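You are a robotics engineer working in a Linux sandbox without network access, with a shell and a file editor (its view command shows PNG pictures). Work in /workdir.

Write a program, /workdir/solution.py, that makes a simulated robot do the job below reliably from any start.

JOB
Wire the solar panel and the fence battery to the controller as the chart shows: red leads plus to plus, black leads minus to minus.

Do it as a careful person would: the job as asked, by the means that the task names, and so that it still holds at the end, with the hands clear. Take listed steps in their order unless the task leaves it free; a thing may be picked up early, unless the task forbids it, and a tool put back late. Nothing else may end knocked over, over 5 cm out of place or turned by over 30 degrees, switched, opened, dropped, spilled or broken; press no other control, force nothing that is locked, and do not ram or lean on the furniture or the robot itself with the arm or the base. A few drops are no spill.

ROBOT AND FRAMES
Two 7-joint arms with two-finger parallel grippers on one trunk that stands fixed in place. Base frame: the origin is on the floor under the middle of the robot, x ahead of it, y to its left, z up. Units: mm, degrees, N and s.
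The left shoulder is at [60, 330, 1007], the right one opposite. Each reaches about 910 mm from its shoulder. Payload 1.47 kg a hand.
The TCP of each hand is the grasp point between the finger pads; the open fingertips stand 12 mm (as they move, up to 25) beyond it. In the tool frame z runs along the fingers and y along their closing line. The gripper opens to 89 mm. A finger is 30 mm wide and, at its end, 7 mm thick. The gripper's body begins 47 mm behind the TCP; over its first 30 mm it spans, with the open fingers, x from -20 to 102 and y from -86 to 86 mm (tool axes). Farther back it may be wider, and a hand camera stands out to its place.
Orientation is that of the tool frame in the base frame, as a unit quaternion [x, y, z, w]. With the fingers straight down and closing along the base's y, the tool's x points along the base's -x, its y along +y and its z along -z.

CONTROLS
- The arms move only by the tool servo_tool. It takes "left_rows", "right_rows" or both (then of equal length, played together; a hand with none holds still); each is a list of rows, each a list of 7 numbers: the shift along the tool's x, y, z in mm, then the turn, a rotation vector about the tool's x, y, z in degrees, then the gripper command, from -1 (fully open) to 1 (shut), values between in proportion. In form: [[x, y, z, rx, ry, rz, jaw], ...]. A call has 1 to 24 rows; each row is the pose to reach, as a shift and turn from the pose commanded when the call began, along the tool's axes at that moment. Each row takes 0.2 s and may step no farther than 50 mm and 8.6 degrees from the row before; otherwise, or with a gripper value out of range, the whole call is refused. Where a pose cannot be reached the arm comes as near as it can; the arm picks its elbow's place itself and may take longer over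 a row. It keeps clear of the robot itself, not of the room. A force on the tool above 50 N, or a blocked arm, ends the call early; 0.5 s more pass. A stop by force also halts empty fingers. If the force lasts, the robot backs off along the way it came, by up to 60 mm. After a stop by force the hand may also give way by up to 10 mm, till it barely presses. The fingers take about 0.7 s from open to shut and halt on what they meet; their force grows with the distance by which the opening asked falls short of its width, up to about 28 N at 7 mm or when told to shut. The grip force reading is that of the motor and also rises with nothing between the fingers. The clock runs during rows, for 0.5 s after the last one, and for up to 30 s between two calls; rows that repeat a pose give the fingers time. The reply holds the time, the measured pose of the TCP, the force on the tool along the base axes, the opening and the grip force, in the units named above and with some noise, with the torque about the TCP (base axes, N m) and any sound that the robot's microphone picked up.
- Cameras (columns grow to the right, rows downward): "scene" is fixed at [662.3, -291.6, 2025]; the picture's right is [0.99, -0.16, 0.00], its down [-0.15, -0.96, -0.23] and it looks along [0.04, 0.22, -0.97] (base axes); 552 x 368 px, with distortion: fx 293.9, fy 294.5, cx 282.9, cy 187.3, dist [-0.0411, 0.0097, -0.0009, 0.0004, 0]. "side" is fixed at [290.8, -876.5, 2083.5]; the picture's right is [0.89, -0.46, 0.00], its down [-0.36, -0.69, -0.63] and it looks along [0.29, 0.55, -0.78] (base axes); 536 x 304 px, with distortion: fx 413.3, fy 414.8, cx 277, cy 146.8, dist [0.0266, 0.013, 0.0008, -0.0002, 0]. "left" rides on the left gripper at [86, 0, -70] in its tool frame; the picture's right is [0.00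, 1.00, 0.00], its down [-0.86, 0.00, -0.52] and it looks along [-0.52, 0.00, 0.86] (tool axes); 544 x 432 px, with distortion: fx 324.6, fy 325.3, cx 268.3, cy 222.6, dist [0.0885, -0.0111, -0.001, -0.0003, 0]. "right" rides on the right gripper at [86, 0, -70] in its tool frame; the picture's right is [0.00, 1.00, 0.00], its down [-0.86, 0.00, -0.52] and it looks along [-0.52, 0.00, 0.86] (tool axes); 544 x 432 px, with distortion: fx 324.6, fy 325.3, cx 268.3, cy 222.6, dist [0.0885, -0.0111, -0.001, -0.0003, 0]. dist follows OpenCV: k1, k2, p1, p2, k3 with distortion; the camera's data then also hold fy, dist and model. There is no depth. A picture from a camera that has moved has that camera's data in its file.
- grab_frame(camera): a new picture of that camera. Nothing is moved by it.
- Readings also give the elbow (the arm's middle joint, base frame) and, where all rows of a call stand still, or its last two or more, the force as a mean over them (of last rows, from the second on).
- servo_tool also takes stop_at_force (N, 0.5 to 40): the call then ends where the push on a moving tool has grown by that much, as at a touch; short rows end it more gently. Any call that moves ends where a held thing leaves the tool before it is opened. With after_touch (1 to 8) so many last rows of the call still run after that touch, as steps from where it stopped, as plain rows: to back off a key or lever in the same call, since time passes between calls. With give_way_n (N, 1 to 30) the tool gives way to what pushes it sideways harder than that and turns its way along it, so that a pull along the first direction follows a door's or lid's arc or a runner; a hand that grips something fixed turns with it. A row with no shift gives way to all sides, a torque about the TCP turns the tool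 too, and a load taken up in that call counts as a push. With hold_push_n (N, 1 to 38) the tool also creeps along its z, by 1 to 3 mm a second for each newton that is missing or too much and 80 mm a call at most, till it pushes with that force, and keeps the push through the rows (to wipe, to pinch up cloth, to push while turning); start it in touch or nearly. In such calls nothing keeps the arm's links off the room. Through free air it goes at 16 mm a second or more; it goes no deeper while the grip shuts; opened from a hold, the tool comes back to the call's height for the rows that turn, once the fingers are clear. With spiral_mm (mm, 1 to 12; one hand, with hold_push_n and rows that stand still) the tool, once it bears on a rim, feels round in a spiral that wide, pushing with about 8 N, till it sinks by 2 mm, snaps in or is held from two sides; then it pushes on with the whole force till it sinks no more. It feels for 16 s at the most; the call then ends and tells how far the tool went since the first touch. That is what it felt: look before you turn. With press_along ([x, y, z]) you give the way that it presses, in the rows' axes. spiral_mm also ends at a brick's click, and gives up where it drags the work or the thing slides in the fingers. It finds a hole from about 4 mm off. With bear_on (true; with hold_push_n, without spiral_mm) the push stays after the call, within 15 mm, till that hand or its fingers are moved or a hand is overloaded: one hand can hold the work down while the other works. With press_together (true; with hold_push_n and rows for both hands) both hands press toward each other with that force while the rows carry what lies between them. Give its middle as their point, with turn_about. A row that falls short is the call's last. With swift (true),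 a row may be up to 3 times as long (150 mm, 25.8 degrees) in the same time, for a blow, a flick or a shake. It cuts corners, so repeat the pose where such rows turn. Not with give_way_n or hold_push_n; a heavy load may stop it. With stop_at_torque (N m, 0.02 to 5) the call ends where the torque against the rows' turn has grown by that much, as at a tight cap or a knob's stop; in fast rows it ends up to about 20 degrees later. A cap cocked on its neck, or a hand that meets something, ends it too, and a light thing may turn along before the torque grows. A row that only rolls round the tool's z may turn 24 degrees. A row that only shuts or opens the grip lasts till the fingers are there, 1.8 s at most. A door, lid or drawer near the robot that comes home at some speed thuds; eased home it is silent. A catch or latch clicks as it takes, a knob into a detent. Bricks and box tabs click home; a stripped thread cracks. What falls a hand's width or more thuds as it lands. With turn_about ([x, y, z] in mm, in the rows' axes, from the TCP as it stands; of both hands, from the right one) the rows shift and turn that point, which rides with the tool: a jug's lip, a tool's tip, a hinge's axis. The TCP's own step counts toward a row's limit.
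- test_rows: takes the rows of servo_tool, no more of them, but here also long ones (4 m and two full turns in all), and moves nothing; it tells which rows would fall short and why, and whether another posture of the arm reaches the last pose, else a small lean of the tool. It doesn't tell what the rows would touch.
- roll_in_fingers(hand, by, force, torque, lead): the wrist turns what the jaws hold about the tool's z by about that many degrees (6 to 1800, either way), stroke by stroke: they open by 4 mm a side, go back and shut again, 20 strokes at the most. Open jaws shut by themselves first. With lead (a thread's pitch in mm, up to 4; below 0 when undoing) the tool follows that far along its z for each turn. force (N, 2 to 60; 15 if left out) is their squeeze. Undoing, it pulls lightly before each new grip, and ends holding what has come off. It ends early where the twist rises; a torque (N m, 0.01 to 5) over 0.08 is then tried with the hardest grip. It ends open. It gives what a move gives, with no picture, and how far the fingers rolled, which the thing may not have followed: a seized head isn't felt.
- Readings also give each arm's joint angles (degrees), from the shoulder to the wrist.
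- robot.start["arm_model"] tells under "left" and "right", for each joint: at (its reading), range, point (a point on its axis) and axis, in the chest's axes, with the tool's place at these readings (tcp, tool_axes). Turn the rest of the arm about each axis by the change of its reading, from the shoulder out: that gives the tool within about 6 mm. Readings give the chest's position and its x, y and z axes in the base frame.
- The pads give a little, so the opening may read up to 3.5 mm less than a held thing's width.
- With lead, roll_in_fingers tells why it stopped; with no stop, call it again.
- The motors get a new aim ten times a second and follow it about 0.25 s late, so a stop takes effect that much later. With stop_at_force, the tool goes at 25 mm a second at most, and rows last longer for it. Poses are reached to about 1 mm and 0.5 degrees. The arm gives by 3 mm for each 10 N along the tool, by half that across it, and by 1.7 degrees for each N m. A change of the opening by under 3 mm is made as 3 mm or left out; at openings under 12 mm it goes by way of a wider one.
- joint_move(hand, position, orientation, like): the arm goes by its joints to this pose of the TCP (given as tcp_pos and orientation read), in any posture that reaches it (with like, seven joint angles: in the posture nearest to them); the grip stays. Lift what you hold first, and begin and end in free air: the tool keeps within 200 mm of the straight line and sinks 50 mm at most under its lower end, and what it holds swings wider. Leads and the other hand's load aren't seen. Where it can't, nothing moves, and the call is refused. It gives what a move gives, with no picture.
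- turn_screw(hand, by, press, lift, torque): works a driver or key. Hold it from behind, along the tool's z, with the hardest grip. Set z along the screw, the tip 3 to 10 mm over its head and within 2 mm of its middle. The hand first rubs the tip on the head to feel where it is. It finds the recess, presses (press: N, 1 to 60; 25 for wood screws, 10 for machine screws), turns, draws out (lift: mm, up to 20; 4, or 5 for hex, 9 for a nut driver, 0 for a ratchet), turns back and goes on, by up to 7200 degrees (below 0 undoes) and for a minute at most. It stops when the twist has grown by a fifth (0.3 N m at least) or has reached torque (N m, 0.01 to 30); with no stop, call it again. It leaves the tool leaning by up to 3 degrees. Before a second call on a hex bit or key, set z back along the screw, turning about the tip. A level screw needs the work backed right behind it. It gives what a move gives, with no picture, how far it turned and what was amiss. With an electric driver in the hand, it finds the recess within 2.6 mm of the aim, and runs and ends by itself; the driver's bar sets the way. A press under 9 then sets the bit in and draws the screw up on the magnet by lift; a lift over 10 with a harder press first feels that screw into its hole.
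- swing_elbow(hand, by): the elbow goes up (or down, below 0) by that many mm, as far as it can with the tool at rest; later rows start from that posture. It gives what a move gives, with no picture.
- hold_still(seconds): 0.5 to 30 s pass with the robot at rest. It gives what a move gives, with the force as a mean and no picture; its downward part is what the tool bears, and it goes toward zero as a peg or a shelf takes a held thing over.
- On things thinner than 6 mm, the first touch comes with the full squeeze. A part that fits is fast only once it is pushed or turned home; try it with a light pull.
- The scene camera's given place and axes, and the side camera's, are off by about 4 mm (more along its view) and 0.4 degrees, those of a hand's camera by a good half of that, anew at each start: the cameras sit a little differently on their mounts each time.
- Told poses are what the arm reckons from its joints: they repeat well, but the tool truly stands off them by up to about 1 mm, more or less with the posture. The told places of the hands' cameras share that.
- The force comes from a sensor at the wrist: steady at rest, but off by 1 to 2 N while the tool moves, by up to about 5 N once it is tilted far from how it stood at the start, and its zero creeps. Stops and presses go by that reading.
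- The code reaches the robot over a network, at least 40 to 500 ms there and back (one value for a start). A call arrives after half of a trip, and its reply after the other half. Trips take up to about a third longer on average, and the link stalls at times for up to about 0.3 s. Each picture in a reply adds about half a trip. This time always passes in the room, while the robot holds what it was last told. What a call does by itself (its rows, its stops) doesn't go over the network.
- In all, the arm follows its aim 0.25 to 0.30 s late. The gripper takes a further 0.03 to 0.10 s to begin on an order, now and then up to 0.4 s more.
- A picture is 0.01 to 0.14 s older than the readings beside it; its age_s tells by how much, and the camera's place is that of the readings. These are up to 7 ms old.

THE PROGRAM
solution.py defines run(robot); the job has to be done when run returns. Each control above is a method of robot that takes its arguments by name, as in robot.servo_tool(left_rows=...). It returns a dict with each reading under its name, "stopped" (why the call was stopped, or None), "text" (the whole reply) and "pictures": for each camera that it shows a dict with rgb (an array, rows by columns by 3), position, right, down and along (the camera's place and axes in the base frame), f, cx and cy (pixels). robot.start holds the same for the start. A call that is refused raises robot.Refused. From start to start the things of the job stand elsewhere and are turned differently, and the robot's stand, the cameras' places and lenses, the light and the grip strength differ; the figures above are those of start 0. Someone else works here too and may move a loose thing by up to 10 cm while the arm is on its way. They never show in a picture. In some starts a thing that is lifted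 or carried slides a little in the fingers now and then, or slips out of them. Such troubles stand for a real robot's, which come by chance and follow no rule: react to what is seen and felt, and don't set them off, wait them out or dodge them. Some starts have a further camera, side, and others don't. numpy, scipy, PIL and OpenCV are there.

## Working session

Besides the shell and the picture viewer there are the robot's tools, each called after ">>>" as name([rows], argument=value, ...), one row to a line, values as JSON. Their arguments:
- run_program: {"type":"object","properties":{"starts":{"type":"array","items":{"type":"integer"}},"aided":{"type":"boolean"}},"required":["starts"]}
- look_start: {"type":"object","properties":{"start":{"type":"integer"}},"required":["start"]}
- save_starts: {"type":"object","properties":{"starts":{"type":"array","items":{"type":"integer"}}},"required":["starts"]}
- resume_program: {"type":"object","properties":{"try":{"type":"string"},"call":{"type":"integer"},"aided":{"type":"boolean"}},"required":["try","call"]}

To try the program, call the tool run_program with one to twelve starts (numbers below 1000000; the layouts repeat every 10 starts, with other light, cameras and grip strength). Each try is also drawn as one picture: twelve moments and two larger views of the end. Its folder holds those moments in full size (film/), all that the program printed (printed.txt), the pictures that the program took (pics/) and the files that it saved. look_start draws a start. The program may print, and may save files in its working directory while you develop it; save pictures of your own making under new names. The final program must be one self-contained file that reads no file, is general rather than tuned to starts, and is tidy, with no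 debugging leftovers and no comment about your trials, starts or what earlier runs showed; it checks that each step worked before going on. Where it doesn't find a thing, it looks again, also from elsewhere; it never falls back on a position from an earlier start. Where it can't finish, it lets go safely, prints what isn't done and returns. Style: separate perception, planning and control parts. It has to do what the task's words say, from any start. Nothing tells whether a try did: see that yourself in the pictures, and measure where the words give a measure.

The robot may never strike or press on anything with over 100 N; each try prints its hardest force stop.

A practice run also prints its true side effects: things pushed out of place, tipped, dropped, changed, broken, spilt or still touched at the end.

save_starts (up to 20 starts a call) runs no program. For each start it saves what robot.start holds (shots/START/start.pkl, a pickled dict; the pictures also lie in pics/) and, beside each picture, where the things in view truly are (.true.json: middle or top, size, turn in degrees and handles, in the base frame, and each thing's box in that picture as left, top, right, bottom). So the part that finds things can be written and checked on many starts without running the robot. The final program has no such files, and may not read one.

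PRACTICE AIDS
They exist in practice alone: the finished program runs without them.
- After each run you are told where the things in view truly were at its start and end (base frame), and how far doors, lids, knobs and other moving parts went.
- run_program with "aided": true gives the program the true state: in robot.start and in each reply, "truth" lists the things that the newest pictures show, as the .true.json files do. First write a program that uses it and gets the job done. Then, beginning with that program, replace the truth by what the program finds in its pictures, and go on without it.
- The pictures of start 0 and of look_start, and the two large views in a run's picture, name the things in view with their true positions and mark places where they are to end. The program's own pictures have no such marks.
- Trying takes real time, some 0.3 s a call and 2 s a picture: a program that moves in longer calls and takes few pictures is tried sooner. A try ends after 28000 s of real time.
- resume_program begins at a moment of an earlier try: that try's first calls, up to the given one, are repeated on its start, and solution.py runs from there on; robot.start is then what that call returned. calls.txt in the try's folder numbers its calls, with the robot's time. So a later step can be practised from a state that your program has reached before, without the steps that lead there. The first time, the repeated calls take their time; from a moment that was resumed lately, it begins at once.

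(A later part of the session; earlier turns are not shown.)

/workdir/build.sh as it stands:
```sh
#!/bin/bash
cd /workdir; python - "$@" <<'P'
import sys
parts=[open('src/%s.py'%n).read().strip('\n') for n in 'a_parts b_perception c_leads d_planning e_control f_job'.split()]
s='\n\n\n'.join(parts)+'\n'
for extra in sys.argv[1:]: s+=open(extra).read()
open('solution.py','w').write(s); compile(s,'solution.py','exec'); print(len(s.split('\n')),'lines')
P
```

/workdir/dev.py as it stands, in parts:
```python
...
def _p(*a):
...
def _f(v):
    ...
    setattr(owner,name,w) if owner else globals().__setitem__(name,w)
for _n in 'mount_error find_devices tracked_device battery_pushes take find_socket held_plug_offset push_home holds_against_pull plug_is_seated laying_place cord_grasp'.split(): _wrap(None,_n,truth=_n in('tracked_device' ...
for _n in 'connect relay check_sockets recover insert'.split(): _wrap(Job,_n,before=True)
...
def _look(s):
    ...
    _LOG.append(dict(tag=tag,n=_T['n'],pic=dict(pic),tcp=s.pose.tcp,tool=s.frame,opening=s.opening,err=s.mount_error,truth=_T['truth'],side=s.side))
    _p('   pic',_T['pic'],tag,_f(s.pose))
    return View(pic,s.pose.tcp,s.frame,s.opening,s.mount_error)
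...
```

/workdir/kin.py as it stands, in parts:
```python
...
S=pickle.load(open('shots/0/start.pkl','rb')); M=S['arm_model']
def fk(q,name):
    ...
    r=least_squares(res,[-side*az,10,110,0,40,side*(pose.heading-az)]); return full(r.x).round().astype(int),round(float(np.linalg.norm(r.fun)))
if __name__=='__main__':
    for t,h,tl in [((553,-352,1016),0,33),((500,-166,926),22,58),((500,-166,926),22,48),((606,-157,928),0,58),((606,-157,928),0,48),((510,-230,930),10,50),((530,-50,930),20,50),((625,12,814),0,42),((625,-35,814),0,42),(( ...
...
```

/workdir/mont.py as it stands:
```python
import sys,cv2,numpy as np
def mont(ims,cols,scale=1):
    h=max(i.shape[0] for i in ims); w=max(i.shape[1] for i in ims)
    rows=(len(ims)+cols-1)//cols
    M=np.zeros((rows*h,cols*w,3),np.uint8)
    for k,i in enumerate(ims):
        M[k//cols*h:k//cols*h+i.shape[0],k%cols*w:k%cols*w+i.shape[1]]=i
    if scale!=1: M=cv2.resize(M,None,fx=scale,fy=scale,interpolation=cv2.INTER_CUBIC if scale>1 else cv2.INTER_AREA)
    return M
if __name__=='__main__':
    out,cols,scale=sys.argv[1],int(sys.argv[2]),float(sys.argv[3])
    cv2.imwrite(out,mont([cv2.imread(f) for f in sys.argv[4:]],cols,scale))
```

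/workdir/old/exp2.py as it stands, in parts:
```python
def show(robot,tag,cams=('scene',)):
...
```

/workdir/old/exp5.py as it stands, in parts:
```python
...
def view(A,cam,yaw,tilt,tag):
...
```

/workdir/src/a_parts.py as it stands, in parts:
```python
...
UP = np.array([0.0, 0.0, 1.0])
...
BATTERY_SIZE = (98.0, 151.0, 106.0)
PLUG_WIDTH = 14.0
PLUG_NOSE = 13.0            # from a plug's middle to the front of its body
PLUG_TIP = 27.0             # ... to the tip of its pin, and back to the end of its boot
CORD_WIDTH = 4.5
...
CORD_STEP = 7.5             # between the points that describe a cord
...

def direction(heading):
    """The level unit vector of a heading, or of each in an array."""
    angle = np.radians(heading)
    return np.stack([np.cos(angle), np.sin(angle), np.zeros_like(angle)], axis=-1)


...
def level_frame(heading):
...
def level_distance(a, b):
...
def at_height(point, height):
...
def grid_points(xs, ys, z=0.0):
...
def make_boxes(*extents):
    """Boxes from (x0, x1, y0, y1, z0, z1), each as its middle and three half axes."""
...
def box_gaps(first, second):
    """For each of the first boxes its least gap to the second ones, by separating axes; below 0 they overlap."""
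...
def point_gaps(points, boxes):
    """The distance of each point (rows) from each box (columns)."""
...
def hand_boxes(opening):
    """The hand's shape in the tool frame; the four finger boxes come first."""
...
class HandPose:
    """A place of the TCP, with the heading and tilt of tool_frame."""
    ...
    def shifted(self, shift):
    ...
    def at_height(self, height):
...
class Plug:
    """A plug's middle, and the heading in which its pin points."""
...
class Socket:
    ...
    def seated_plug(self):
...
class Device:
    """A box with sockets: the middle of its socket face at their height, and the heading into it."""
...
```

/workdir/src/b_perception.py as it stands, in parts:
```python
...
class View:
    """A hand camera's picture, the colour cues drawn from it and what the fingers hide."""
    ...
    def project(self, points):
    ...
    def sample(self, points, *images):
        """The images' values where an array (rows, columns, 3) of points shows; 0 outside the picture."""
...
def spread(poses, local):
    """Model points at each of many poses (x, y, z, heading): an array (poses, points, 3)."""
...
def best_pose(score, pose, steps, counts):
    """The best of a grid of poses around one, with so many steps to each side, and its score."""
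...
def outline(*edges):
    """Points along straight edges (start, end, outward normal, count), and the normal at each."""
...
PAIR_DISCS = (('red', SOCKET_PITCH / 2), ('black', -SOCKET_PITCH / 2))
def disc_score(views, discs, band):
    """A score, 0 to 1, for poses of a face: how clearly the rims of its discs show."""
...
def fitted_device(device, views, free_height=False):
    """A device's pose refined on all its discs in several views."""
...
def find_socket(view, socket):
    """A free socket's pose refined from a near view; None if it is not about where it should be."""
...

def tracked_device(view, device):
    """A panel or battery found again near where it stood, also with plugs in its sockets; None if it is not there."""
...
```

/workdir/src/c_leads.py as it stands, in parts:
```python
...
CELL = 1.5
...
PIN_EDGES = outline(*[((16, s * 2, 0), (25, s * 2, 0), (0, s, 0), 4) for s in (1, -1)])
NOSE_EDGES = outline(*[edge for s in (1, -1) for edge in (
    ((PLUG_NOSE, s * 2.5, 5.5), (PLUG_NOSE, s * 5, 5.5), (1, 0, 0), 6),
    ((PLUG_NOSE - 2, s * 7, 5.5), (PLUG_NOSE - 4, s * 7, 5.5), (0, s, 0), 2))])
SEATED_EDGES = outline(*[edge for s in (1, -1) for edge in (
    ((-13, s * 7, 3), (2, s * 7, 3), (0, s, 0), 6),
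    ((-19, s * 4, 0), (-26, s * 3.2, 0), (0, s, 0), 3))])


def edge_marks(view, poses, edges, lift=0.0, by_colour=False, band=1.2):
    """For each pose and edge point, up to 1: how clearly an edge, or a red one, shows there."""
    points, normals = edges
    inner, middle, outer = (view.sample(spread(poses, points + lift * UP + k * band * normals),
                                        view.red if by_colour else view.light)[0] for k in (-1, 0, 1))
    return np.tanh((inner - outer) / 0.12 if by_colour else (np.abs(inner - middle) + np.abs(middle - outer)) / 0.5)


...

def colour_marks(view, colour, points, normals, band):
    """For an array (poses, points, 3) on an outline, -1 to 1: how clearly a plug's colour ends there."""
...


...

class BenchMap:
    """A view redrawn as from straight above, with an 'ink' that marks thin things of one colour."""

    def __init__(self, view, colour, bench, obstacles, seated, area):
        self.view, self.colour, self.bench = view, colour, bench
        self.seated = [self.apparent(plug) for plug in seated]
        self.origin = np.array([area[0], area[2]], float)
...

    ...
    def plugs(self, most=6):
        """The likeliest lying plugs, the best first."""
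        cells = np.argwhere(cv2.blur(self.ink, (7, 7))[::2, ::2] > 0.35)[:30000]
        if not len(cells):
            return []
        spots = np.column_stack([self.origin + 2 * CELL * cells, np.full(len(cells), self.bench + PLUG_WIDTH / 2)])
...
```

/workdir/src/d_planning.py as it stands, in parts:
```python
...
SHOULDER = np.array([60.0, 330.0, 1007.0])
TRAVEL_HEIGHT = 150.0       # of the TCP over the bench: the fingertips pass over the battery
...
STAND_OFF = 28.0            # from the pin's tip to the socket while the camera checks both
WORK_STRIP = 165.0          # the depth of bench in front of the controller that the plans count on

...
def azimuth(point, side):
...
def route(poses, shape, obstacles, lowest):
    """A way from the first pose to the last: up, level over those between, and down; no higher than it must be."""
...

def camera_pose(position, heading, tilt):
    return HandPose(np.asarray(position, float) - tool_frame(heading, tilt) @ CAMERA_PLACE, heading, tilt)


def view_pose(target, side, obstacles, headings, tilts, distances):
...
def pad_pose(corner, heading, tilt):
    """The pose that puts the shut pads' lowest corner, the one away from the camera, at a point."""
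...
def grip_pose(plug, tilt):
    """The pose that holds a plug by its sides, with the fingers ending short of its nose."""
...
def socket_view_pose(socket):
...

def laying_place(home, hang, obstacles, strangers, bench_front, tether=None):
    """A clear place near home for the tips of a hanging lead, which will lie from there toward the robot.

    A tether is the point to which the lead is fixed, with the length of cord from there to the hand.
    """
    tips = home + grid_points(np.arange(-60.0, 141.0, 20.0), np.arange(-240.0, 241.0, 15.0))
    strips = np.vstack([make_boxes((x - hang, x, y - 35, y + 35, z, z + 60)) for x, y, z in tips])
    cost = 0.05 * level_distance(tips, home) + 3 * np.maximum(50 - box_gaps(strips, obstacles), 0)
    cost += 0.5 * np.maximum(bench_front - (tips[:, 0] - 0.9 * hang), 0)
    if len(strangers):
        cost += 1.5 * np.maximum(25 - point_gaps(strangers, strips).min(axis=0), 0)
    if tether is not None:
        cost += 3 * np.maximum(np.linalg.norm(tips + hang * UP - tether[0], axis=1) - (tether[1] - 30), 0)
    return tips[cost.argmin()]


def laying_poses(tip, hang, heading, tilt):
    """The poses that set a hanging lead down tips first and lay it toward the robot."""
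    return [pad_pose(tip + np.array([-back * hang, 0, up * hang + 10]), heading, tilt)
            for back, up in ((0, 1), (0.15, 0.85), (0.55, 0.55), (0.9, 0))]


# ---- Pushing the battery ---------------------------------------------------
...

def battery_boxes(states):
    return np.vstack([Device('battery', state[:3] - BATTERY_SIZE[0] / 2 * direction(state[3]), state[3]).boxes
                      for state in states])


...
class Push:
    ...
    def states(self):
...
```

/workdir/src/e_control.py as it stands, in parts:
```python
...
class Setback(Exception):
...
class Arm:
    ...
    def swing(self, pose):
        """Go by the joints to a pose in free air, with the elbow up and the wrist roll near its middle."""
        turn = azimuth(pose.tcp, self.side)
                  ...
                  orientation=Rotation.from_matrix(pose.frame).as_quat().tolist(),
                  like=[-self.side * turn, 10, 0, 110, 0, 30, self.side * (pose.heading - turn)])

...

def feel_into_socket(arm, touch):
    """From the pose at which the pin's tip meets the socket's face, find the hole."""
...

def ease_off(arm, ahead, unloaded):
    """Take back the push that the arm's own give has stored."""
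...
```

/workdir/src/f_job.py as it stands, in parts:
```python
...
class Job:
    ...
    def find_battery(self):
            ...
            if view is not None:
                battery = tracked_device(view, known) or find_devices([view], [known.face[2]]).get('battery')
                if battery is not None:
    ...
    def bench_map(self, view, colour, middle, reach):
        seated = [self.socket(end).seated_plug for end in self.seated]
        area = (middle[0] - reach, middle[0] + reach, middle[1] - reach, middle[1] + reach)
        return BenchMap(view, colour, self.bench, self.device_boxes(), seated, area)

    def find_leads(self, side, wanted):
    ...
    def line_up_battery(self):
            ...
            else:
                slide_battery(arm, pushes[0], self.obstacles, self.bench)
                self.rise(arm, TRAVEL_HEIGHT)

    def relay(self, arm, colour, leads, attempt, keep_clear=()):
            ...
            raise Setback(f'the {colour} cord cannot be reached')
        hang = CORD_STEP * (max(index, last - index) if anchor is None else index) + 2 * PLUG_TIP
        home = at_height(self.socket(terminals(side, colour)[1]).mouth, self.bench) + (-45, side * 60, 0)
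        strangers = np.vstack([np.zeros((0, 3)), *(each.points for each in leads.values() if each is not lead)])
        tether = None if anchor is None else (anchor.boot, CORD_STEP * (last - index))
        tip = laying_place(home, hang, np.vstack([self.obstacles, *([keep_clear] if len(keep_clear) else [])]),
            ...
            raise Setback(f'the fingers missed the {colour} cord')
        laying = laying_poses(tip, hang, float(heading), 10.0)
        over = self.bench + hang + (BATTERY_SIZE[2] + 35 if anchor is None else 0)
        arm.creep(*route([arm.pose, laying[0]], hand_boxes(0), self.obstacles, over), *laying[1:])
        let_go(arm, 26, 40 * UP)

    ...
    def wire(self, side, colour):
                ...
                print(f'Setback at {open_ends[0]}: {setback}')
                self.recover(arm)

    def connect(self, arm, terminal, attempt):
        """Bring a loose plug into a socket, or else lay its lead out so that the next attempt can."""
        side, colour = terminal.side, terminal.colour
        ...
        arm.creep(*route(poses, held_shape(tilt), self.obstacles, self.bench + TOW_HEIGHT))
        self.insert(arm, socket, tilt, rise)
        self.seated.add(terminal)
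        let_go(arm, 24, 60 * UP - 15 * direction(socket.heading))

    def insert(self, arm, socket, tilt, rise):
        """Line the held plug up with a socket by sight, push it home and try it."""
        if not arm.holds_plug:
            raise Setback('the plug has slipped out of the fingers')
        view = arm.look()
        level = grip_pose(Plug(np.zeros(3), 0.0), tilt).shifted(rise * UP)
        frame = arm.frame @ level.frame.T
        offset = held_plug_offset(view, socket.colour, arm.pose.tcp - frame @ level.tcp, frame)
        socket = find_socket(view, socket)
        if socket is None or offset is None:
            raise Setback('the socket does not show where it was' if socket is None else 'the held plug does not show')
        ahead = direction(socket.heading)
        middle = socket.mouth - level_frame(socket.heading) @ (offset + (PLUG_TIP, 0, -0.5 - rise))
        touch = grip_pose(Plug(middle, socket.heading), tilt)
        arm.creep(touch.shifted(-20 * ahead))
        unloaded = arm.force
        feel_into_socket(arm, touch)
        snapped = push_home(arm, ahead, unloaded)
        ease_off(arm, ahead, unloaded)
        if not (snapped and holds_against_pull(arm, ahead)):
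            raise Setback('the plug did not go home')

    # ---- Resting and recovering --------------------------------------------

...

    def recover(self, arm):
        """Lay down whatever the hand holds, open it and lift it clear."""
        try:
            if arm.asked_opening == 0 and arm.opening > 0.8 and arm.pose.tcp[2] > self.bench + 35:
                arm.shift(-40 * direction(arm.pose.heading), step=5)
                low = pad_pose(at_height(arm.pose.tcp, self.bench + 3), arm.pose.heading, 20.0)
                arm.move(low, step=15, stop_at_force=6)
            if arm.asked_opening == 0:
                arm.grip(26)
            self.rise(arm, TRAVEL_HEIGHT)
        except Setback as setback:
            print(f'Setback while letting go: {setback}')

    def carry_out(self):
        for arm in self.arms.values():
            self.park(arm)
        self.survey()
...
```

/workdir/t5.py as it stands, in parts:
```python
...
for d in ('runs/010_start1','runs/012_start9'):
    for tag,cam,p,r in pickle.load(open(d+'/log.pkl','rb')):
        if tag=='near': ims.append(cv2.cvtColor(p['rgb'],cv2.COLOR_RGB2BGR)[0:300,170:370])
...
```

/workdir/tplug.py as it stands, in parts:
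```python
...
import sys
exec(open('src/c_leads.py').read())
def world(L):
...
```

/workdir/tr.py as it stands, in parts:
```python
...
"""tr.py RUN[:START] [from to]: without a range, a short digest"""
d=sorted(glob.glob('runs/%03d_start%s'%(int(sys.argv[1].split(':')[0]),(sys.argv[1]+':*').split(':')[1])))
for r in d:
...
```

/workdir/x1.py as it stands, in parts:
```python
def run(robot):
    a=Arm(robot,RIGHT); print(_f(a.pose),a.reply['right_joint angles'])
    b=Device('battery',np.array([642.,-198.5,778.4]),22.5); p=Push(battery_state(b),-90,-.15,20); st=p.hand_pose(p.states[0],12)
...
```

```bash
cd /workdir; cat >> kin.py <<'E'
def pts(q,name):
    m=M[name]; out=[]
    for k in (3,5):
        p=np.array(m['point'][k],float)
        for i in reversed(range(k)):
            r=Rotation.from_rotvec(np.array(m['axis'][i])*(q[i]-m['at'][i]),degrees=True).as_matrix(); p=r@(p-m['point'][i])+m['point'][i]
        out.append(p+S['chest position'])
    return out
def swivel(q,side):
    e,w=pts(q,'left' if side==1 else 'right'); s=SHOULDER*(1,side,1); u=(w-s)/np.linalg.norm(w-s)
    out=np.cross(UP,u)*side; out/=np.linalg.norm(out); up=np.cross(u,out)*side
    return np.degrees(np.arctan2((e-s)@out,(e-s)@up))
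def iks(pose,side,psi,seed=None):
    name='left' if side==1 else 'right'; az=azimuth(pose.tcp,side)
    def res(q):
        p,R=fk(q,name); return np.r_[p-pose.tcp,200*Rotation.from_matrix(R.T@pose.frame).as_rotvec(),2*(swivel(q,side)-psi)]
    r=least_squares(res,seed if seed is not None else [-side*az-psi,psi,psi,110,-psi,60,side*(pose.heading-az)]); return r.x,round(float(np.linalg.norm(r.fun)))
E
cat > t7.py <<'E'
exec(open('kin.py').read().replace("__name__=='__main__'","0"))
print(S['right_joint angles'],swivel(S['right_joint angles'],-1),S['left_joint angles'],swivel(S['left_joint angles'],1))
for t,h,tl in [((450,-450,1050),-10,20),((530,-260,1010),0,33),((500,-166,926),22,58),((606,-157,928),0,58),((510,-230,930),10,50),((530,-50,930),20,50),((625,12,814),0,42),((620,-200,814),-20,42),((620,-200,814),15,42),((660,-200,800),0,20),((640,-330,815),35,42),((640,10,815),35,42),((860,-400,771),18,42),((612,-210,771),-54,20),((650,-90,825),-68,15),((650,-90,825),-100,15),((600,-330,771),0,42),((600,-450,771),60,30),((600,-450,771),110,20),((600,-450,771),-120,20),((600,-250,1120),90,10)]:
    P=HandPose(np.array(t,float),h,tl); o=''
    for psi in (45,65):
        q,e=iks(P,-1,psi); o+=' | %s %d z%d'%(' '.join('%4d'%v for v in q),e,pts(q,'right')[0][2])
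    print('%-18s %4d %3d'%(t,h,tl),o)
E
python t7.py
```

```text
[-26.2, 8.9, -15.1, 82.9, 2.3, 88.5, 138.8] -2.8877532510120596 [39.4, -16.0, -14.3, 118.6, -4.2, 77.0, -153.9] 5.228566102210934
(450, -450, 1050)   -10  20  | -137   46  134  134  -39   64   23 0 z1236 | -122   59  129  132  -53   76   33 0 z1184
(530, -260, 1010)     0  33  | -100   44  120  137  -67   50   56 0 z1235 |  -88   60  118  136  -78   67   60 0 z1172
(500, -166, 926)     22  58  |  -89   44  101  150 -139   27  102 0 z1222 |  -86   64   97  153 -134   41   82 0 z1138
(606, -157, 928)      0  58  |  -60   43   87  134 -125   52  106 0 z1216 |  -60   63   92  136 -131   66   96 0 z1139
(510, -230, 930)     10  50  |  -99   45  106  151 -116   31   86 0 z1224 |  -93   64  103  153 -117   48   76 0 z1143
(530, -50, 930)      20  50  |  -56   43   92  135 -114   41   92 0 z1221 |  -54   62   96  137 -119   58   83 0 z1145
(625, 12, 814)        0  42  |  -12   54   60  104 -107   55  102 0 z1156 |  -19   69   75  106 -118   69   96 0 z1095
(620, -200, 814)    -20  42  |  -43   48   69  123 -110   59  111 0 z1185 |  -49   66   80  125 -119   75  105 0 z1113
(620, -200, 814)     15  42  |  -55   50   65  124 -121   27   82 0 z1175 |  -62   68   76  126 -123   42   70 0 z1103
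(660, -200, 800)      0  20  |  -39   52   62  106  -76   46   60 0 z1163 |  -46   68   76  106  -90   61   61 0 z1102
(640, -330, 815)     35  42  |  -69   54   59  122  -68    6   -1 0 z1154 |  -77   71   71  120  -87   22    6 0 z1084
(640, 10, 815)       35  42  |  -22   57   56  103 -107   23   65 0 z1140 |  -30   72   71  104 -114   37   57 0 z1080
(860, -400, 771)     18  42  |  -35   76   45   64  -44   17  -12 0 z1040 |  -41   85   63   61  -70   27   -2 0 z1004
(612, -210, 771)    -54  20  |  -32   53   61  106  -77   65  118 0 z1162 |  -39   68   76  106  -90   81  119 0 z1101
(650, -90, 825)     -68  15  |   -7   57   56   77  -61   78  123 0 z1140 |  -13   69   74   76  -77   89  126 0 z1098
(650, -90, 825)    -100  15  |   -1   61   52   63  -54   87  147 0 z1118 |   -6   71   71   62  -71   96  151 0 z1086
(600, -330, 771)      0  42  |  -68   51   62  129 -134   31   95 0 z1168 |  -77   69   72  132 -133   44   79 0 z1092
(600, -450, 771)     60  30  |  -76   55   59  113  -26   34  -68 0 z1152 |  -84   71   71  110  -52   45  -53 0 z1081
(600, -450, 771)    110  20  |  -60   57   56   92  -32   65 -107 0 z1138 |  -67   71   72   90  -50   75  -98 0 z1082
(600, -450, 771)   -120  20  |  -49   55   58   95  -64   78  150 0 z1149 |  -56   69   74   94  -79   91  153 0 z1094
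(600, -250, 1120)    90  10  |  -48   34   81   73  -25   94  -63 0 z1242 |  -48   47   96   71  -41  101  -55 0 z1209
```

```bash
cd /workdir; python tr.py 15:2 349 420 230 | cut -c1-200 | grep -v "pic " | head -42; python rm.py 15:2 134 145 4 0.7
```

```text
 349 904s > connect the controller's panel minus socket 1
 353 910s find_leads = {black:L(P([609. 239.7 747.8] 49 s0.89) P([387. 366.5 747.8] 174 s0.79) s1.24), red:L(P([707.8 581.7 747.8] -23 s1.10) P([686.4 532.5 747.8] -24 s1.07) s1.90)} | r[708, 582, 747
 355 916s hover [P([610.4 233.9 747.8] 46 s0.71), P([560.2 198.5 747.8] -144 s0.39)] | r[708, 582, 747]/-23 r[687, 532, 747]/-23 b[616, 231, 747]/45 b[642, 62, 747]/-8 r[799, -144, 751]/-123~72 r[767,
 355 916s > take G(H([600. 223. 771.] 46 20) 36) 740.8
 358 927s . [599.7 222.1 768.3] f [-0.8 -0.1 1. ] w 35.6 stopped in row 13 (left hand): the force on the tool changed
 359 928s . [599.4 222. 769.2] f [-0.7 -0.2 0.4] w 35.6 
 360 928s . [599.6 221.9 769.3] f [-0.6 -0.3 0.3] w 14.0 
 360 928s take = -1.6 
 362 940s . [624.5 70.3 813.9] f [-0.5 -0.1 0.2] w 14.0 
 362 940s > insert S([700.4 69.9 778.8] 0.0) 20 -1.6
 363 940s held_plug_offset = [ 0.5 -1. 0. ] 
 363 940s find_socket = S([700.8 70.1 778.8] 0.0) 
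 366 944s . [662.5 70.2 800.7] f [-3.5 -0.6 -0.1] w 14.0 
 367 946s . [663.6 70.2 800.8] f [-7.5 0.4 1.4] w 14.0 
 368 947s . [664.3 70.3 800.8] f [-10.6 0.9 2.2] w 14.0 
 369 949s . [664.8 70.1 800.8] f [-13. 1.6 3. ] w 14.0 
 370 950s . [665.7 70. 801. ] f [-15.6 2.2 3.9] w 14.0 
 371 951s . [669.5 70. 800.8] f [-12.3 1.6 2.9] w 14.0 heard: snap
 371 951s push_home = True 
 372 953s . [669.4 70.2 800.7] f [-3.9 -1.2 -0.3] w 14.0 
 373 954s . [669.2 70. 800.5] f [ 2.7 -2.8 -3.2] w 14.0 
 374 955s . [669.3 70. 800.6] f [-4.1 -1.6 -0.6] w 14.0 
 374 955s holds_against_pull = True 
 375 957s . [670.9 71.4 801.7] f [-0.3 0. 0.3] w 24.0 
 378 962s > connect the panel's minus socket 2
 382 967s find_leads = {black:L(P([374.8 265.7 747.8] 177 s0.78) s1.25), red:L(P([707.6 581.9 747.8] -24 s1.10) P([686.4 532.7 747.8] -24 s1.08) s1.91)} | r[708, 582, 747]/-23 r[687, 532, 747]/-23 b[6
 382 967s > relay black {black:L(P([374.8 265.7 747.8] 177 s0.78) s1.25), red:L(P([707.6 581.9 747.8] -24 s1.10) P([686.4 532.7 747.8] -24 s1.08) s1.91)} 2
 382 967s cord_grasp = [G(H([540. 92. 771.] -0 20) 26), 31] 
 382 967s laying_place = [614.8 85.3 740.8] 
 382 967s > take G(H([540. 92. 771.] -0 20) 26) 740.8
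 385 981s . [539. 91.9 768.7] f [-0.6 0.1 0.8] w 25.7 stopped in row 12 (left hand): the force on the tool changed
 386 982s . [538.7 92. 769.7] f [-0.4 -0.1 0.2] w 25.7 
 387 983s . [538.6 92.1 769.6] f [-1.1 0.2 0.3] w 3.2 
 387 983s take = -1.3 
 388 987s . [544.4 93.1 844.9] f [ 5.4 -1.6 -3.5] w 3.2 stopped in row 5 (left hand): the force on the tool changed 
 388 987s !! Setback at the panel's minus socket: stopped in row 5 (left hand): the force on the tool changed by as much as was asked; the commanded pose now lies on the row's line, as far along as th
 388 987s > recover
 389 990s . [502.5 93.7 845.3] f [-0.4 0. 0.2] w 3.2 heard: pop
 391 995s . [507. 92.7 771.4] f [-0.6 0. 0.6] w 26.5 
 394 1000s > connect the panel's minus socket 3
 402 1013s find_leads = {red:L(P([707.2 582.3 747.8] -24 s1.10) P([686.4 532.7 747.8] -24 s1.08) s1.89), black:L(P([375.2 240.3 747.8] 177 s0.75) s1.29)} | r[708, 582, 747]/-23 r[687, 532, 747]/-23 b[
 402 1013s > relay black {red:L(P([707.2 582.3 747.8] -24 s1.10) P([686.4 532.7 747.8] -24 s1.08) s1.89), black:L(P([375.2 240.3 747.8] 177 s0.75) s1.29)} 3
4
```

View /workdir/view/a.png

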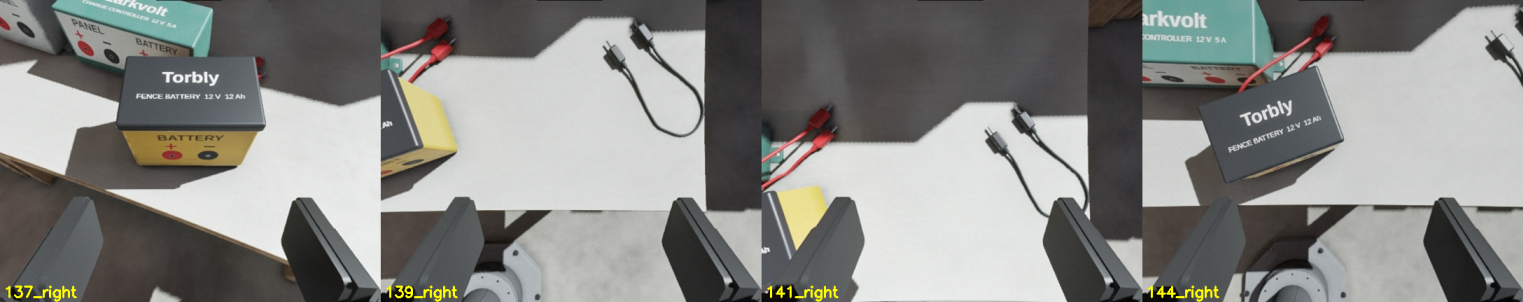

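```bash
cd /workdir; cat > lm.py <<'E'
import sys,glob,pickle,cv2,numpy as np
from mont import mont
"""lm.py RUN:START pics(comma or a-b) cols scale"""
def load(spec):
    d=glob.glob('runs/%03d_start%s'%(int(spec.split(':')[0]),(spec+':*').split(':')[1]))[0]
    return pickle.load(open(d+'/log.pkl','rb'))
if __name__=='__main__':
    L=load(sys.argv[1]); ids=[]
    for p in sys.argv[2].split(','):
        a,_,b=p.partition('-'); ids+=range(int(a),int(b or a)+1)
    ims=[]
    for i in ids:
        im=cv2.cvtColor(L[i-1]['pic']['rgb'],cv2.COLOR_RGB2BGR); cv2.putText(im,'%d %s'%(i,L[i-1]['tag']),(5,im.shape[0]-8),0,0.7,(0,255,255),2); ims.append(im)
    cv2.imwrite('view/a.png',mont(ims,int(sys.argv[3]),float(sys.argv[4])))
E
python lm.py 15:2 134-141 4 0.8
```

```text
(no output)
```

View /workdir/view/a.png

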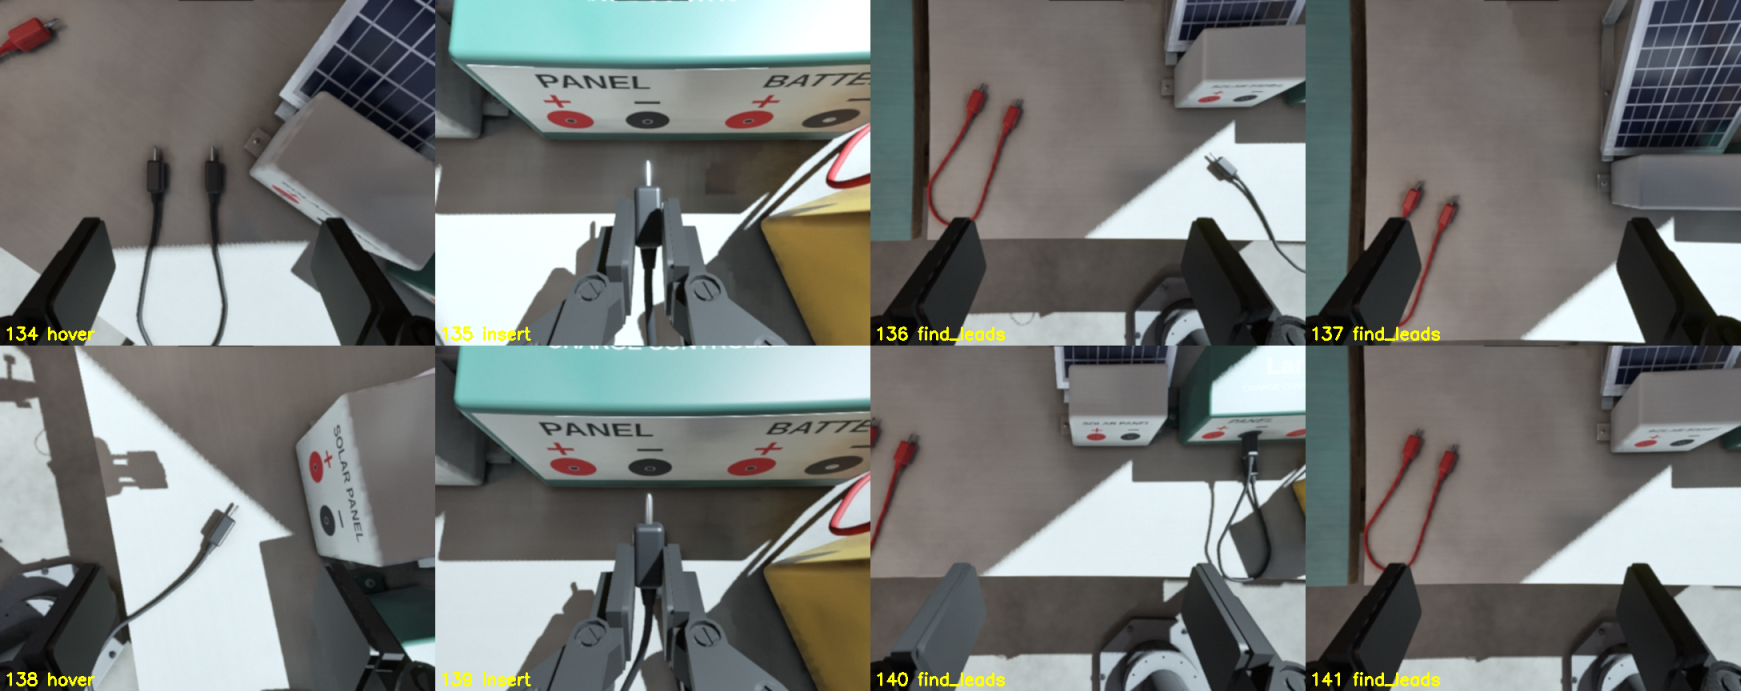

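```bash
cd /workdir; python - <<'E'
p='src/c_leads.py'; s=open(p).read()
a=s.index('NOSE_EDGES = '); b=s.index('def edge_marks')
s=s[:a]+'''NOSE_EDGES = outline(*[edge for s in (1, -1) for edge in (
    ((PLUG_NOSE, s * 3, 5.5), (PLUG_NOSE, s * 5, 5.5), (1, 0, 0), 4),
    ((PLUG_NOSE - 2, s * 7, 5.5), (PLUG_NOSE - 4, s * 7, 5.5), (0, s, 0), 2),
    ((PLUG_NOSE + 3, s * 2, 0), (PLUG_TIP - 1, s * 2, 0), (0, s, 0), 5))])
PAST_NOSE_EDGES = outline(*[edge for s in (1, -1) for edge in (
    ((PLUG_NOSE + 2.5, s * 7, 5.5), (PLUG_NOSE + 6, s * 7, 5.5), (0, s, 0), 3),
    ((PLUG_TIP + 2, s * 2, 0), (PLUG_TIP + 5, s * 2, 0), (0, s, 0), 3))])
SEATED_EDGES = outline(*[edge for s in (1, -1) for edge in (
    ((-13, s * 7, 3), (2, s * 7, 3), (0, s, 0), 6),
    ((-19, s * 4, 0), (-26, s * 3.2, 0), (0, s, 0), 3))])


'''+s[b:]
a=s.index('def colour_marks'); b=s.index('class BenchMap')
s=s[:a]+'''def raised_marks(view, middles, frame, edges, band):
    """For each supposed middle of a plug off the bench, 0 to 1: how clearly these of its edges show, dark or lit."""
    points, normals = edges
    inner, outer = (np.array(view.sample(middles[:, None] + (points + k * band * normals) @ frame.T,
                                         view.light, view.red)) for k in (-1, 1))
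    light, red = np.abs(inner - outer)
    return np.tanh(light / 0.35 + red / 0.2).mean(axis=1)


def held_plug_offset(view, middle, frame):
    """How far a held plug sits ahead and to the left of its supposed middle; None if its nose does not show."""
    def score(offsets):
        middles = middle + offsets @ frame.T
        return (raised_marks(view, middles, frame, NOSE_EDGES, 1.0)
                - 0.6 * raised_marks(view, middles, frame, PAST_NOSE_EDGES, 1.0) - 0.006 * np.abs(offsets[:, 0]))

    offset, value = best_pose(score, np.zeros(3), (0.5, 0.5, 0), (26, 5, 0))
    return offset if value > 0.25 else None


def seated_score(view, socket):
    frame = level_frame(socket.heading)

    def score(offsets):
        return raised_marks(view, socket.seated_plug.middle + offsets @ frame.T, frame, SEATED_EDGES, 1.6)

    return best_pose(score, np.zeros(3), (1, 0.7, 0), (4, 6, 0))[1]


def plug_is_seated(view, socket):
    """Whether a plug stands in a socket."""
    return seated_score(view, socket) > 0.5


'''+s[b:]
open(p,'w').write(s)
E
cat > t8.py <<'E'
import sys
for f in 'a_parts b_perception c_leads d_planning'.split(): exec(open('src/%s.py'%f).read())
import glob,pickle,re
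from mont import mont
def mk(e): return View(e['pic'],e['tcp'],e['tool'],e['opening'],e['err'])
def runs(lo,hi=999): return [d for d in sorted(glob.glob('runs/*')) if lo<=int(d[5:8])<=hi and glob.glob(d+'/log.pkl')]
if __name__=='__main__':
  ims=[]
  for d in runs(int(sys.argv[1])):
    L=pickle.load(open(d+'/log.pkl','rb')); T=open(d+'/trace.txt').read().split('\n'); out=''
    for e in L:
        if e['tag']!='insert': continue
        l=[l for l in T if '> insert' in l and int(l.split()[0])<=e['n']][-1]; tilt,rise=map(float,l.split()[-2:])
        v=mk(e); level=grip_pose(Plug(np.zeros(3),0.),tilt).shifted(rise*UP); frame=e['tool']@level.frame.T; mid=e['tcp']-frame@level.tcp
        o=held_plug_offset(v,mid,frame); t=min((np.array(t['centre']) for t in e['truth'] if 'plug' in t['name']),key=lambda c:np.linalg.norm(c-mid)); tr=(t-mid)@frame
        out+=' %s/%.0f'%('None' if o is None else '%.1f'%o[0],tr[0])
        if o is None or abs(o[0]-tr[0])>2.2: 
            im=cv2.cvtColor(e['pic']['rgb'],cv2.COLOR_RGB2BGR); ims.append(im[130:330,190:350])
    print(d[5:],out)
  if ims: cv2.imwrite('view/a.png',mont(ims,6,1.5)); print(len(ims),'bad')
E
python t8.py 14
cat > t9.py <<'E'
exec(open('t8.py').read().split("if __name__")[0])
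S={True:[],False:[]}
for d in runs(int(sys.argv[1])):
    L=pickle.load(open(d+'/log.pkl','rb'))
    for k,e in enumerate(L):
        if e['tag'] not in('check_sockets','survey','find_battery') or (k>80 and e['tag']!='check_sockets'): continue
        v=None; D=[(Device('controller',np.array([700,40,778.]),0),1),(Device('controller',np.array([700,40,778.]),0),-1),(Device('panel',np.array([700,243,778.]),0),0)]
        D+=[(Device('battery',np.array([*t['centre'][:2],778])-47.5*direction(t['yaw']+90),t['yaw']+90),0) for t in e['truth'] if 'batt' in t['name']]
        bat=D[3][0].boxes if len(D)>3 else None
        for dev,pair in D:
            for col in('red','black'):
                s=dev.socket(col,pair); v=v or mk(e); px=v.project(s.seated_plug.middle)
                if not(120<px[0]<420 and 80<px[1]<300) or np.linalg.norm(v.position-s.mouth)>330: continue
                if bat is not None and dev.kind!='battery' and point_gaps(np.linspace(s.seated_plug.boot,v.position,30),bat).min()<10: continue
                yes=any(np.linalg.norm(np.array(t['centre'])-s.seated_plug.middle)<5 for t in e['truth'] if 'plug' in t['name'])
                S[yes].append((round(float(seated_score(v,s)),2),d[5:],k+1,col,e['tag'][:5]))
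print(len(S[True]),sorted(S[True])[:6]); print(len(S[False]),sorted(S[False])[::-1][:6])
E
python t9.py 14
```

```text
014_start9  0.5/1 2.5/1 -0.5/-1 1.0/-0 1.5/1 1.0/0 0.0/-1 0.0/-0
015_start0  0.5/-0 1.0/1 1.0/1 0.5/-0
015_start1  1.0/-0 3.0/1 1.5/-0 1.5/-0 1.5/0 1.5/-1 0.5/-1 1.0/-0
015_start2  1.5/0 4.0/2 2.0/-0 1.0/-0
015_start5  -0.5/-2 1.5/-1 2.0/-2 1.5/-1 0.5/-1 2.5/1 1.5/1 1.0/-1
4 bad
53 [(0.61, '015_start5', 23, 'black', 'find_'), (0.67, '015_start5', 28, 'black', 'check'), (0.72, '014_start9', 38, 'black', 'check'), (0.72, '015_start1', 39, 'black', 'check'), (0.74, '015_start5', 43, 'black', 'check'), (0.79, '015_start5', 27, 'black', 'check')]
180 [(0.31, '015_start2', 197, 'black', 'check'), (0.3, '015_start2', 599, 'black', 'check'), (0.3, '015_start2', 398, 'black', 'check'), (0.25, '015_start5', 2, 'black', 'surve'), (0.25, '015_start0', 2, 'red', 'surve'), (0.24, '015_start2', 598, 'black', 'check')]
```

```bash
cd /workdir; python - <<'E'
def sub(p,*pairs):
    s=open(p).read()
    for a,b in pairs:
        assert s.count(a)==1,(p,s.count(a),a)
        s=s.replace(a,b)
    open(p,'w').write(s)
def between(p,a,b,new):
    s=open(p).read(); i=s.index(a); j=s.index(b,i+1) if b else len(s)
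    open(p,'w').write(s[:i]+new+s[j:])
open('ed.py','w').write('''def sub(p,*pairs):
    s=open(p).read()
    for a,b in pairs:
        assert s.count(a)==1,(p,s.count(a),a)
        s=s.replace(a,b)
    open(p,'w').write(s)
def between(p,a,b,new):
    s=open(p).read(); i=s.index(a); j=s.index(b,i+1) if b else len(s)
    open(p,'w').write(s[:i]+new+s[j:])
A,B,C,D,E,F=['src/%s.py'%n for n in 'a_parts b_perception c_leads d_planning e_control f_job'.split()]
''')
A,B,C,D,E,F=['src/%s.py'%n for n in 'a_parts b_perception c_leads d_planning e_control f_job'.split()]
between(B,'def tracked_device',None,'''def tracked_battery(view, battery):
    """The battery found again near where it stood, also with plugs in its sockets; None if it is not there."""
    discs = disc_score([view], PAIR_DISCS, 3.5)

    def score(poses):
        beside = spread(poses, np.array([(0, y, z) for y in (-45, 45) for z in (-12, 5)], float))
        return discs(poses) * (np.median(view.sample(beside, view.yellow)[0], axis=1) > 0.08)

    for count in (4, 52):
        pose, value = max((best_pose(score, [*battery.face, battery.heading + turn], (2.5, 2.5, 0, 0),
                                     (count, count, 0, 0)) for turn in np.arange(-40.0, 41.0, 10.0)),
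                          key=lambda result: result[1])
        found = fitted_device(Device('battery', pose[:3], pose[3]), [view])
        if value > 0.3 and disc_score([view], PAIR_DISCS, 1.5)(np.array([[*found.face, found.heading]]))[0] > 0.45:
            return found
    return None
''')
sub(C,('seated_score(view, socket) > 0.5','seated_score(view, socket) > 0.47'),
 ('''        cells = np.argwhere(cv2.blur(self.ink, (7, 7))[::2, ::2] > 0.35)[:30000]
''','''        cells = np.argwhere(cv2.blur(self.ink, (7, 7))[::2, ::2] > 0.35)
        cells = cells[self.origin[0] + 2 * CELL * cells[:, 0] > self.front][:30000]
'''),
 ('''def __init__(self, view, colour, bench, obstacles, seated, area):
        self.view, self.colour, self.bench = view, colour, bench
''','''def __init__(self, view, colour, bench, front, obstacles, seated, area):
        self.view, self.colour, self.bench, self.front = view, colour, bench, front
'''))
between(D,'def laying_place','def laying_poses','''def laying_place(home, hang, obstacles, strangers, bench_front, tether=None):
    """A clear place near home for the tips of a hanging lead, which will lie from there toward the robot.

    A tether is the point to which the lead is fixed, with the length of cord from there to the hand.
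    """
    tips = home + grid_points(np.arange(-60.0, 221.0, 15.0), np.arange(-270.0, 271.0, 15.0))
    strips = np.vstack([make_boxes((x - LAID * hang, x, y - 35, y + 35, z, z + 60)) for x, y, z in tips])
    cost = 0.05 * level_distance(tips, home) + 3 * np.maximum(50 - box_gaps(strips, obstacles), 0)
    cost += 5 * np.maximum(bench_front - 20 - (tips[:, 0] - LAID * hang), 0)
    if len(strangers):
        cost += 1.5 * np.maximum(25 - point_gaps(strangers, strips).min(axis=0), 0)
    if tether is not None:
        cost += 5 * np.maximum(np.linalg.norm(tips + hang * UP - tether[0], axis=1) - (tether[1] - 30), 0)
    return tips[cost.argmin()]


def hanging_shape(hang):
    """The shape of a hand, fingers down, with a lead that hangs from it, in the tool frame."""
    return np.vstack([hand_boxes(CORD_WIDTH), make_boxes((-25, 25, -25, 25, 25, 25 + hang))])


''')
sub(D,('''heading, tilt):
    """The poses that set a hanging lead down tips first and lay it toward the robot."""
    return [pad_pose(tip + np.array([-back * hang, 0, up * hang + 10]), heading, tilt)
            for back, up in ((0, 1), (0.15, 0.85), (0.55, 0.55), (0.9, 0))]''','''heading):
    """The poses that set a hanging lead down tips first and lay it toward the robot."""
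    return [pad_pose(tip + np.array([-back * hang, 0, up * hang + 10]), heading, 0.0)
            for back, up in ((0, 1), (0.15, 0.85), (0.55, 0.55), (LAID, 0))]'''),
 ('''WORK_STRIP = 165.0 ''','''LAID = 0.85                 # the share of its hanging length over which a lead is laid down
WORK_STRIP = 165.0 '''),
 ('''def battery_boxes(states):
    return np.vstack([Device('battery', state[:3] - BATTERY_SIZE[0] / 2 * direction(state[3]), state[3]).boxes
                      for state in states])
''','''def battery_at(state):
    return Device('battery', state[:3] - BATTERY_SIZE[0] / 2 * direction(state[3]), state[3])


def battery_boxes(states):
    return np.vstack([battery_at(state).boxes for state in states])
'''))
sub(E,('''with the elbow up and the wrist roll near its middle."""''','''with the elbow out so that the wrist stays bent."""'''),
 ('like=[-self.side * turn, 10, 0, 110, 0, 30, self.side * (pose.heading - turn)]','like=[-self.side * turn - 95, 60, 118, 135, -70, 70, self.side * (pose.heading - turn) + 50]'))
between(E,'def feel_into_socket','def ease_off','''def push_home(arm, ahead, unloaded, limit):
    """Push a plug on in small steps, easing any sideways load; True once it is heard to snap in."""
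    start = arm.pose.tcp
    while 'snap' not in arm.reply['text']:
        load = arm.force - unloaded
        if -load @ ahead > limit or (arm.pose.tcp - start) @ ahead > 18 or arm.opening < PLUG_WIDTH - 3:
            return False
        sideways = load - (load @ ahead) * ahead
        arm.shift(2 * ahead + np.clip(0.08 * sideways, -0.5, 0.5) * (np.linalg.norm(sideways) > 5), step=1, rest=2)
    return True


def plug_in(arm, touch):
    """From near the pose at which the pin's tip meets the socket's face, feel for the hole and push the plug home."""
    ahead = direction(touch.heading)

    def depth():
        return (arm.pose.tcp - touch.tcp) @ ahead

    arm.creep(touch.shifted(-18 * ahead), touch.shifted(-5 * ahead))
    unloaded = arm.force
    arm.move(touch.shifted(7 * ahead), step=1.5, stop_at_force=7)
    for width in (None, 4, 10):
        if width is not None:
            arm.move(rest=2, hold_push_n=9, spiral_mm=width, press_along=(ahead @ arm.frame).tolist())
        snapped = push_home(arm, ahead, unloaded, 26 if depth() > 3.5 else 13)
        if not snapped and depth() > 4.5:
            snapped = push_home(arm, ahead, unloaded, 26)
        ease_off(arm, ahead, unloaded)
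        if snapped or depth() > 4.5:
            return snapped and holds_against_pull(arm, ahead)
    return False


''')
sub(F,('tracked_device(view, known)','tracked_battery(view, known)'),
 ('''        area = (middle[0] - reach, middle[0] + reach, middle[1] - reach, middle[1] + reach)
        return BenchMap(view, colour, self.bench, self.device_boxes(), seated, area)
''','''        front = self.bench_front - 15
        area = (max(middle[0] - reach, front - 70), middle[0] + reach, middle[1] - reach, middle[1] + reach)
        return BenchMap(view, colour, self.bench, front, self.device_boxes(), seated, area)
'''),
 ('''                slide_battery(arm, pushes[0], self.obstacles, self.bench)
''','''                slide_battery(arm, pushes[0], self.obstacles, self.bench)
                self.devices['battery'] = battery_at(pushes[0].states[-1])
'''),
 ('''        hang = CORD_STEP * (max(index, last - index) if anchor is None else index) + 2 * PLUG_TIP
''','''        hang = CORD_STEP * (max(index, last - index) if anchor is None else index) + 2 * PLUG_TIP
        if anchor is not None and index > last // 4:
            hang = 30.0
'''),
 ('''        laying = laying_poses(tip, hang, float(heading), 10.0)
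        over = self.bench + hang + (BATTERY_SIZE[2] + 35 if anchor is None else 0)
        arm.creep(*route([arm.pose, laying[0]], hand_boxes(0), self.obstacles, over), *laying[1:])
''','''        laying = laying_poses(tip, hang, float(heading))
        shape = hanging_shape(hang) if anchor is None else hand_boxes(CORD_WIDTH)
        upright = HandPose(at_height(arm.pose.tcp, laying[0].tcp[2]), arm.pose.heading, 0.0)
        arm.creep(arm.pose.shifted(min(hang, 110) * UP), *route([upright, laying[0]], shape, self.obstacles, 0),
                  *laying[1:])
'''),
 ('''                self.recover(arm)

    def connect''','''                self.recover(arm)
                self.check_sockets(side)

    def connect'''),
 ('''        self.insert(arm, socket, tilt, rise)
''','''        self.insert(arm, socket, tilt, rise)
'''))
between(F,'    def insert(','    # ---- Resting','''    def insert(self, arm, socket, tilt, rise):
        """Line the held plug up with a socket by sight and seat it; look again if the first try fails."""
        level = grip_pose(Plug(np.zeros(3), 0.0), tilt).shifted(rise * UP)
        for _ in range(2):
            if not arm.holds_plug:
                raise Setback('the plug has slipped out of the fingers')
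            view = arm.look()
            frame = arm.frame @ level.frame.T
            offset = held_plug_offset(view, arm.pose.tcp - frame @ level.tcp, frame)
            seen = find_socket(view, socket)
            if seen is None or offset is None:
                raise Setback('the socket is not where it was seen' if seen is None else 'the held plug does not show')
            middle = seen.mouth - level_frame(seen.heading) @ (offset + (PLUG_TIP - 1, 0, -rise))
            if plug_in(arm, grip_pose(Plug(middle, seen.heading), tilt)):
                return
            arm.go(arm.pose.shifted(-30 * direction(seen.heading)), step=4, stop_at_force=35)
            arm.creep(socket_view_pose(seen))
        raise Setback('the plug does not go home')

''')
between(F,'    def recover(','    def carry_out','''    def recover(self, arm):
        """Lay down whatever the hand holds, open it and lift it clear."""
        try:
            if arm.holds_plug and arm.pose.tcp[2] > self.bench + 45:
                back = arm.pose.shifted(-np.clip(arm.pose.tcp[0] - self.bench_front - 65, 0, 30) * direction(0.0))
                arm.move(back, step=10, stop_at_force=GUARD_FORCE)
            if arm.asked_opening == 0:
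                if arm.opening > 0.8:
                    arm.move(HandPose(at_height(arm.pose.tcp, self.bench + 32), arm.pose.heading,
                                      min(arm.pose.tilt, 30.0)), step=15, stop_at_force=5)
                arm.grip(26)
            self.rise(arm, TRAVEL_HEIGHT)
        except Setback as setback:
            print(f'Setback while letting go: {setback}')

''')
sub('dev.py',('tracked_device battery','tracked_battery battery'),("('tracked_device',)","('tracked_battery',)"),("take find_socket","take plug_in find_socket"),
  ("_p('   pic',_T['pic'],tag,_f(s.pose))","_p('   pic',_T['pic'],tag,_f(s.pose),'q',np.round(s.reply[s.name+'_joint angles']).astype(int))"))
E
./build.sh dev.py
```

```text
1500 lines
```

>>> run_program(starts=[2], aided=true)

```text
start 2: the program ran to its end; ended at 178 s after 72 calls; force stops 0; side effects: none; picture: runs/017_start2/film.png
truly, at the start (base frame, mm): red lead middle [598.0, 600.0, 743.0]; red plug middle [708.0, 582.0, 747.0], turned -113.0 degrees; red plug middle [687.0, 532.0, 747.0], turned -113.0 degrees; black lead middle [576.0, 284.0, 743.0]; black plug middle [648.0, 369.0, 747.0], turned -54.0 degrees; black plug middle [679.0, 325.0, 747.0], turned -54.0 degrees; red lead middle [788.0, -142.0, 743.0]; red plug middle [890.0, -188.0, 747.0], turned -128.0 degrees; red plug middle [855.0, -229.0, 747.0], turned -128.0 degrees; black lead middle [694.0, -511.0, 743.0]; black plug middle [764.0, -425.0, 747.0], turned -53.0 degrees; black plug middle [797.0, -468.0, 747.0], turned -53.0 degrees; fence battery middle [624.0, -88.0, 793.0], turned -70.0 degrees
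truly, at the end (base frame, mm): red lead middle [598.0, 600.0, 743.0]; red plug middle [708.0, 582.0, 747.0], turned -113.0 degrees; red plug middle [687.0, 532.0, 747.0], turned -113.0 degrees; black lead middle [576.0, 284.0, 743.0]; black plug middle [648.0, 369.0, 747.0], turned -54.0 degrees; black plug middle [679.0, 325.0, 747.0], turned -54.0 degrees; red lead middle [753.0, -177.0, 746.0]; red plug middle [867.0, -184.0, 747.0], turned -106.0 degrees; red plug middle [847.0, -221.0, 748.0], turned -94.0 degrees; black lead middle [694.0, -511.0, 743.0]; black plug middle [764.0, -425.0, 747.0], turned -53.0 degrees; black plug middle [797.0, -468.0, 747.0], turned -53.0 degrees; fence battery middle [624.0, -88.0, 793.0], turned -70.0 degrees
Setback at the controller's battery plus socket: the arm fell short of its goal
Setback at the controller's battery plus socket: the arm fell short of its goal
Setback at the controller's battery plus socket: the arm fell short of its goal
Setback at the controller's battery plus socket: the arm fell short of its goal
Setback at the controller's battery plus socket: the arm fell short of its goal
too many setbacks
time 177.8 calls 72
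```

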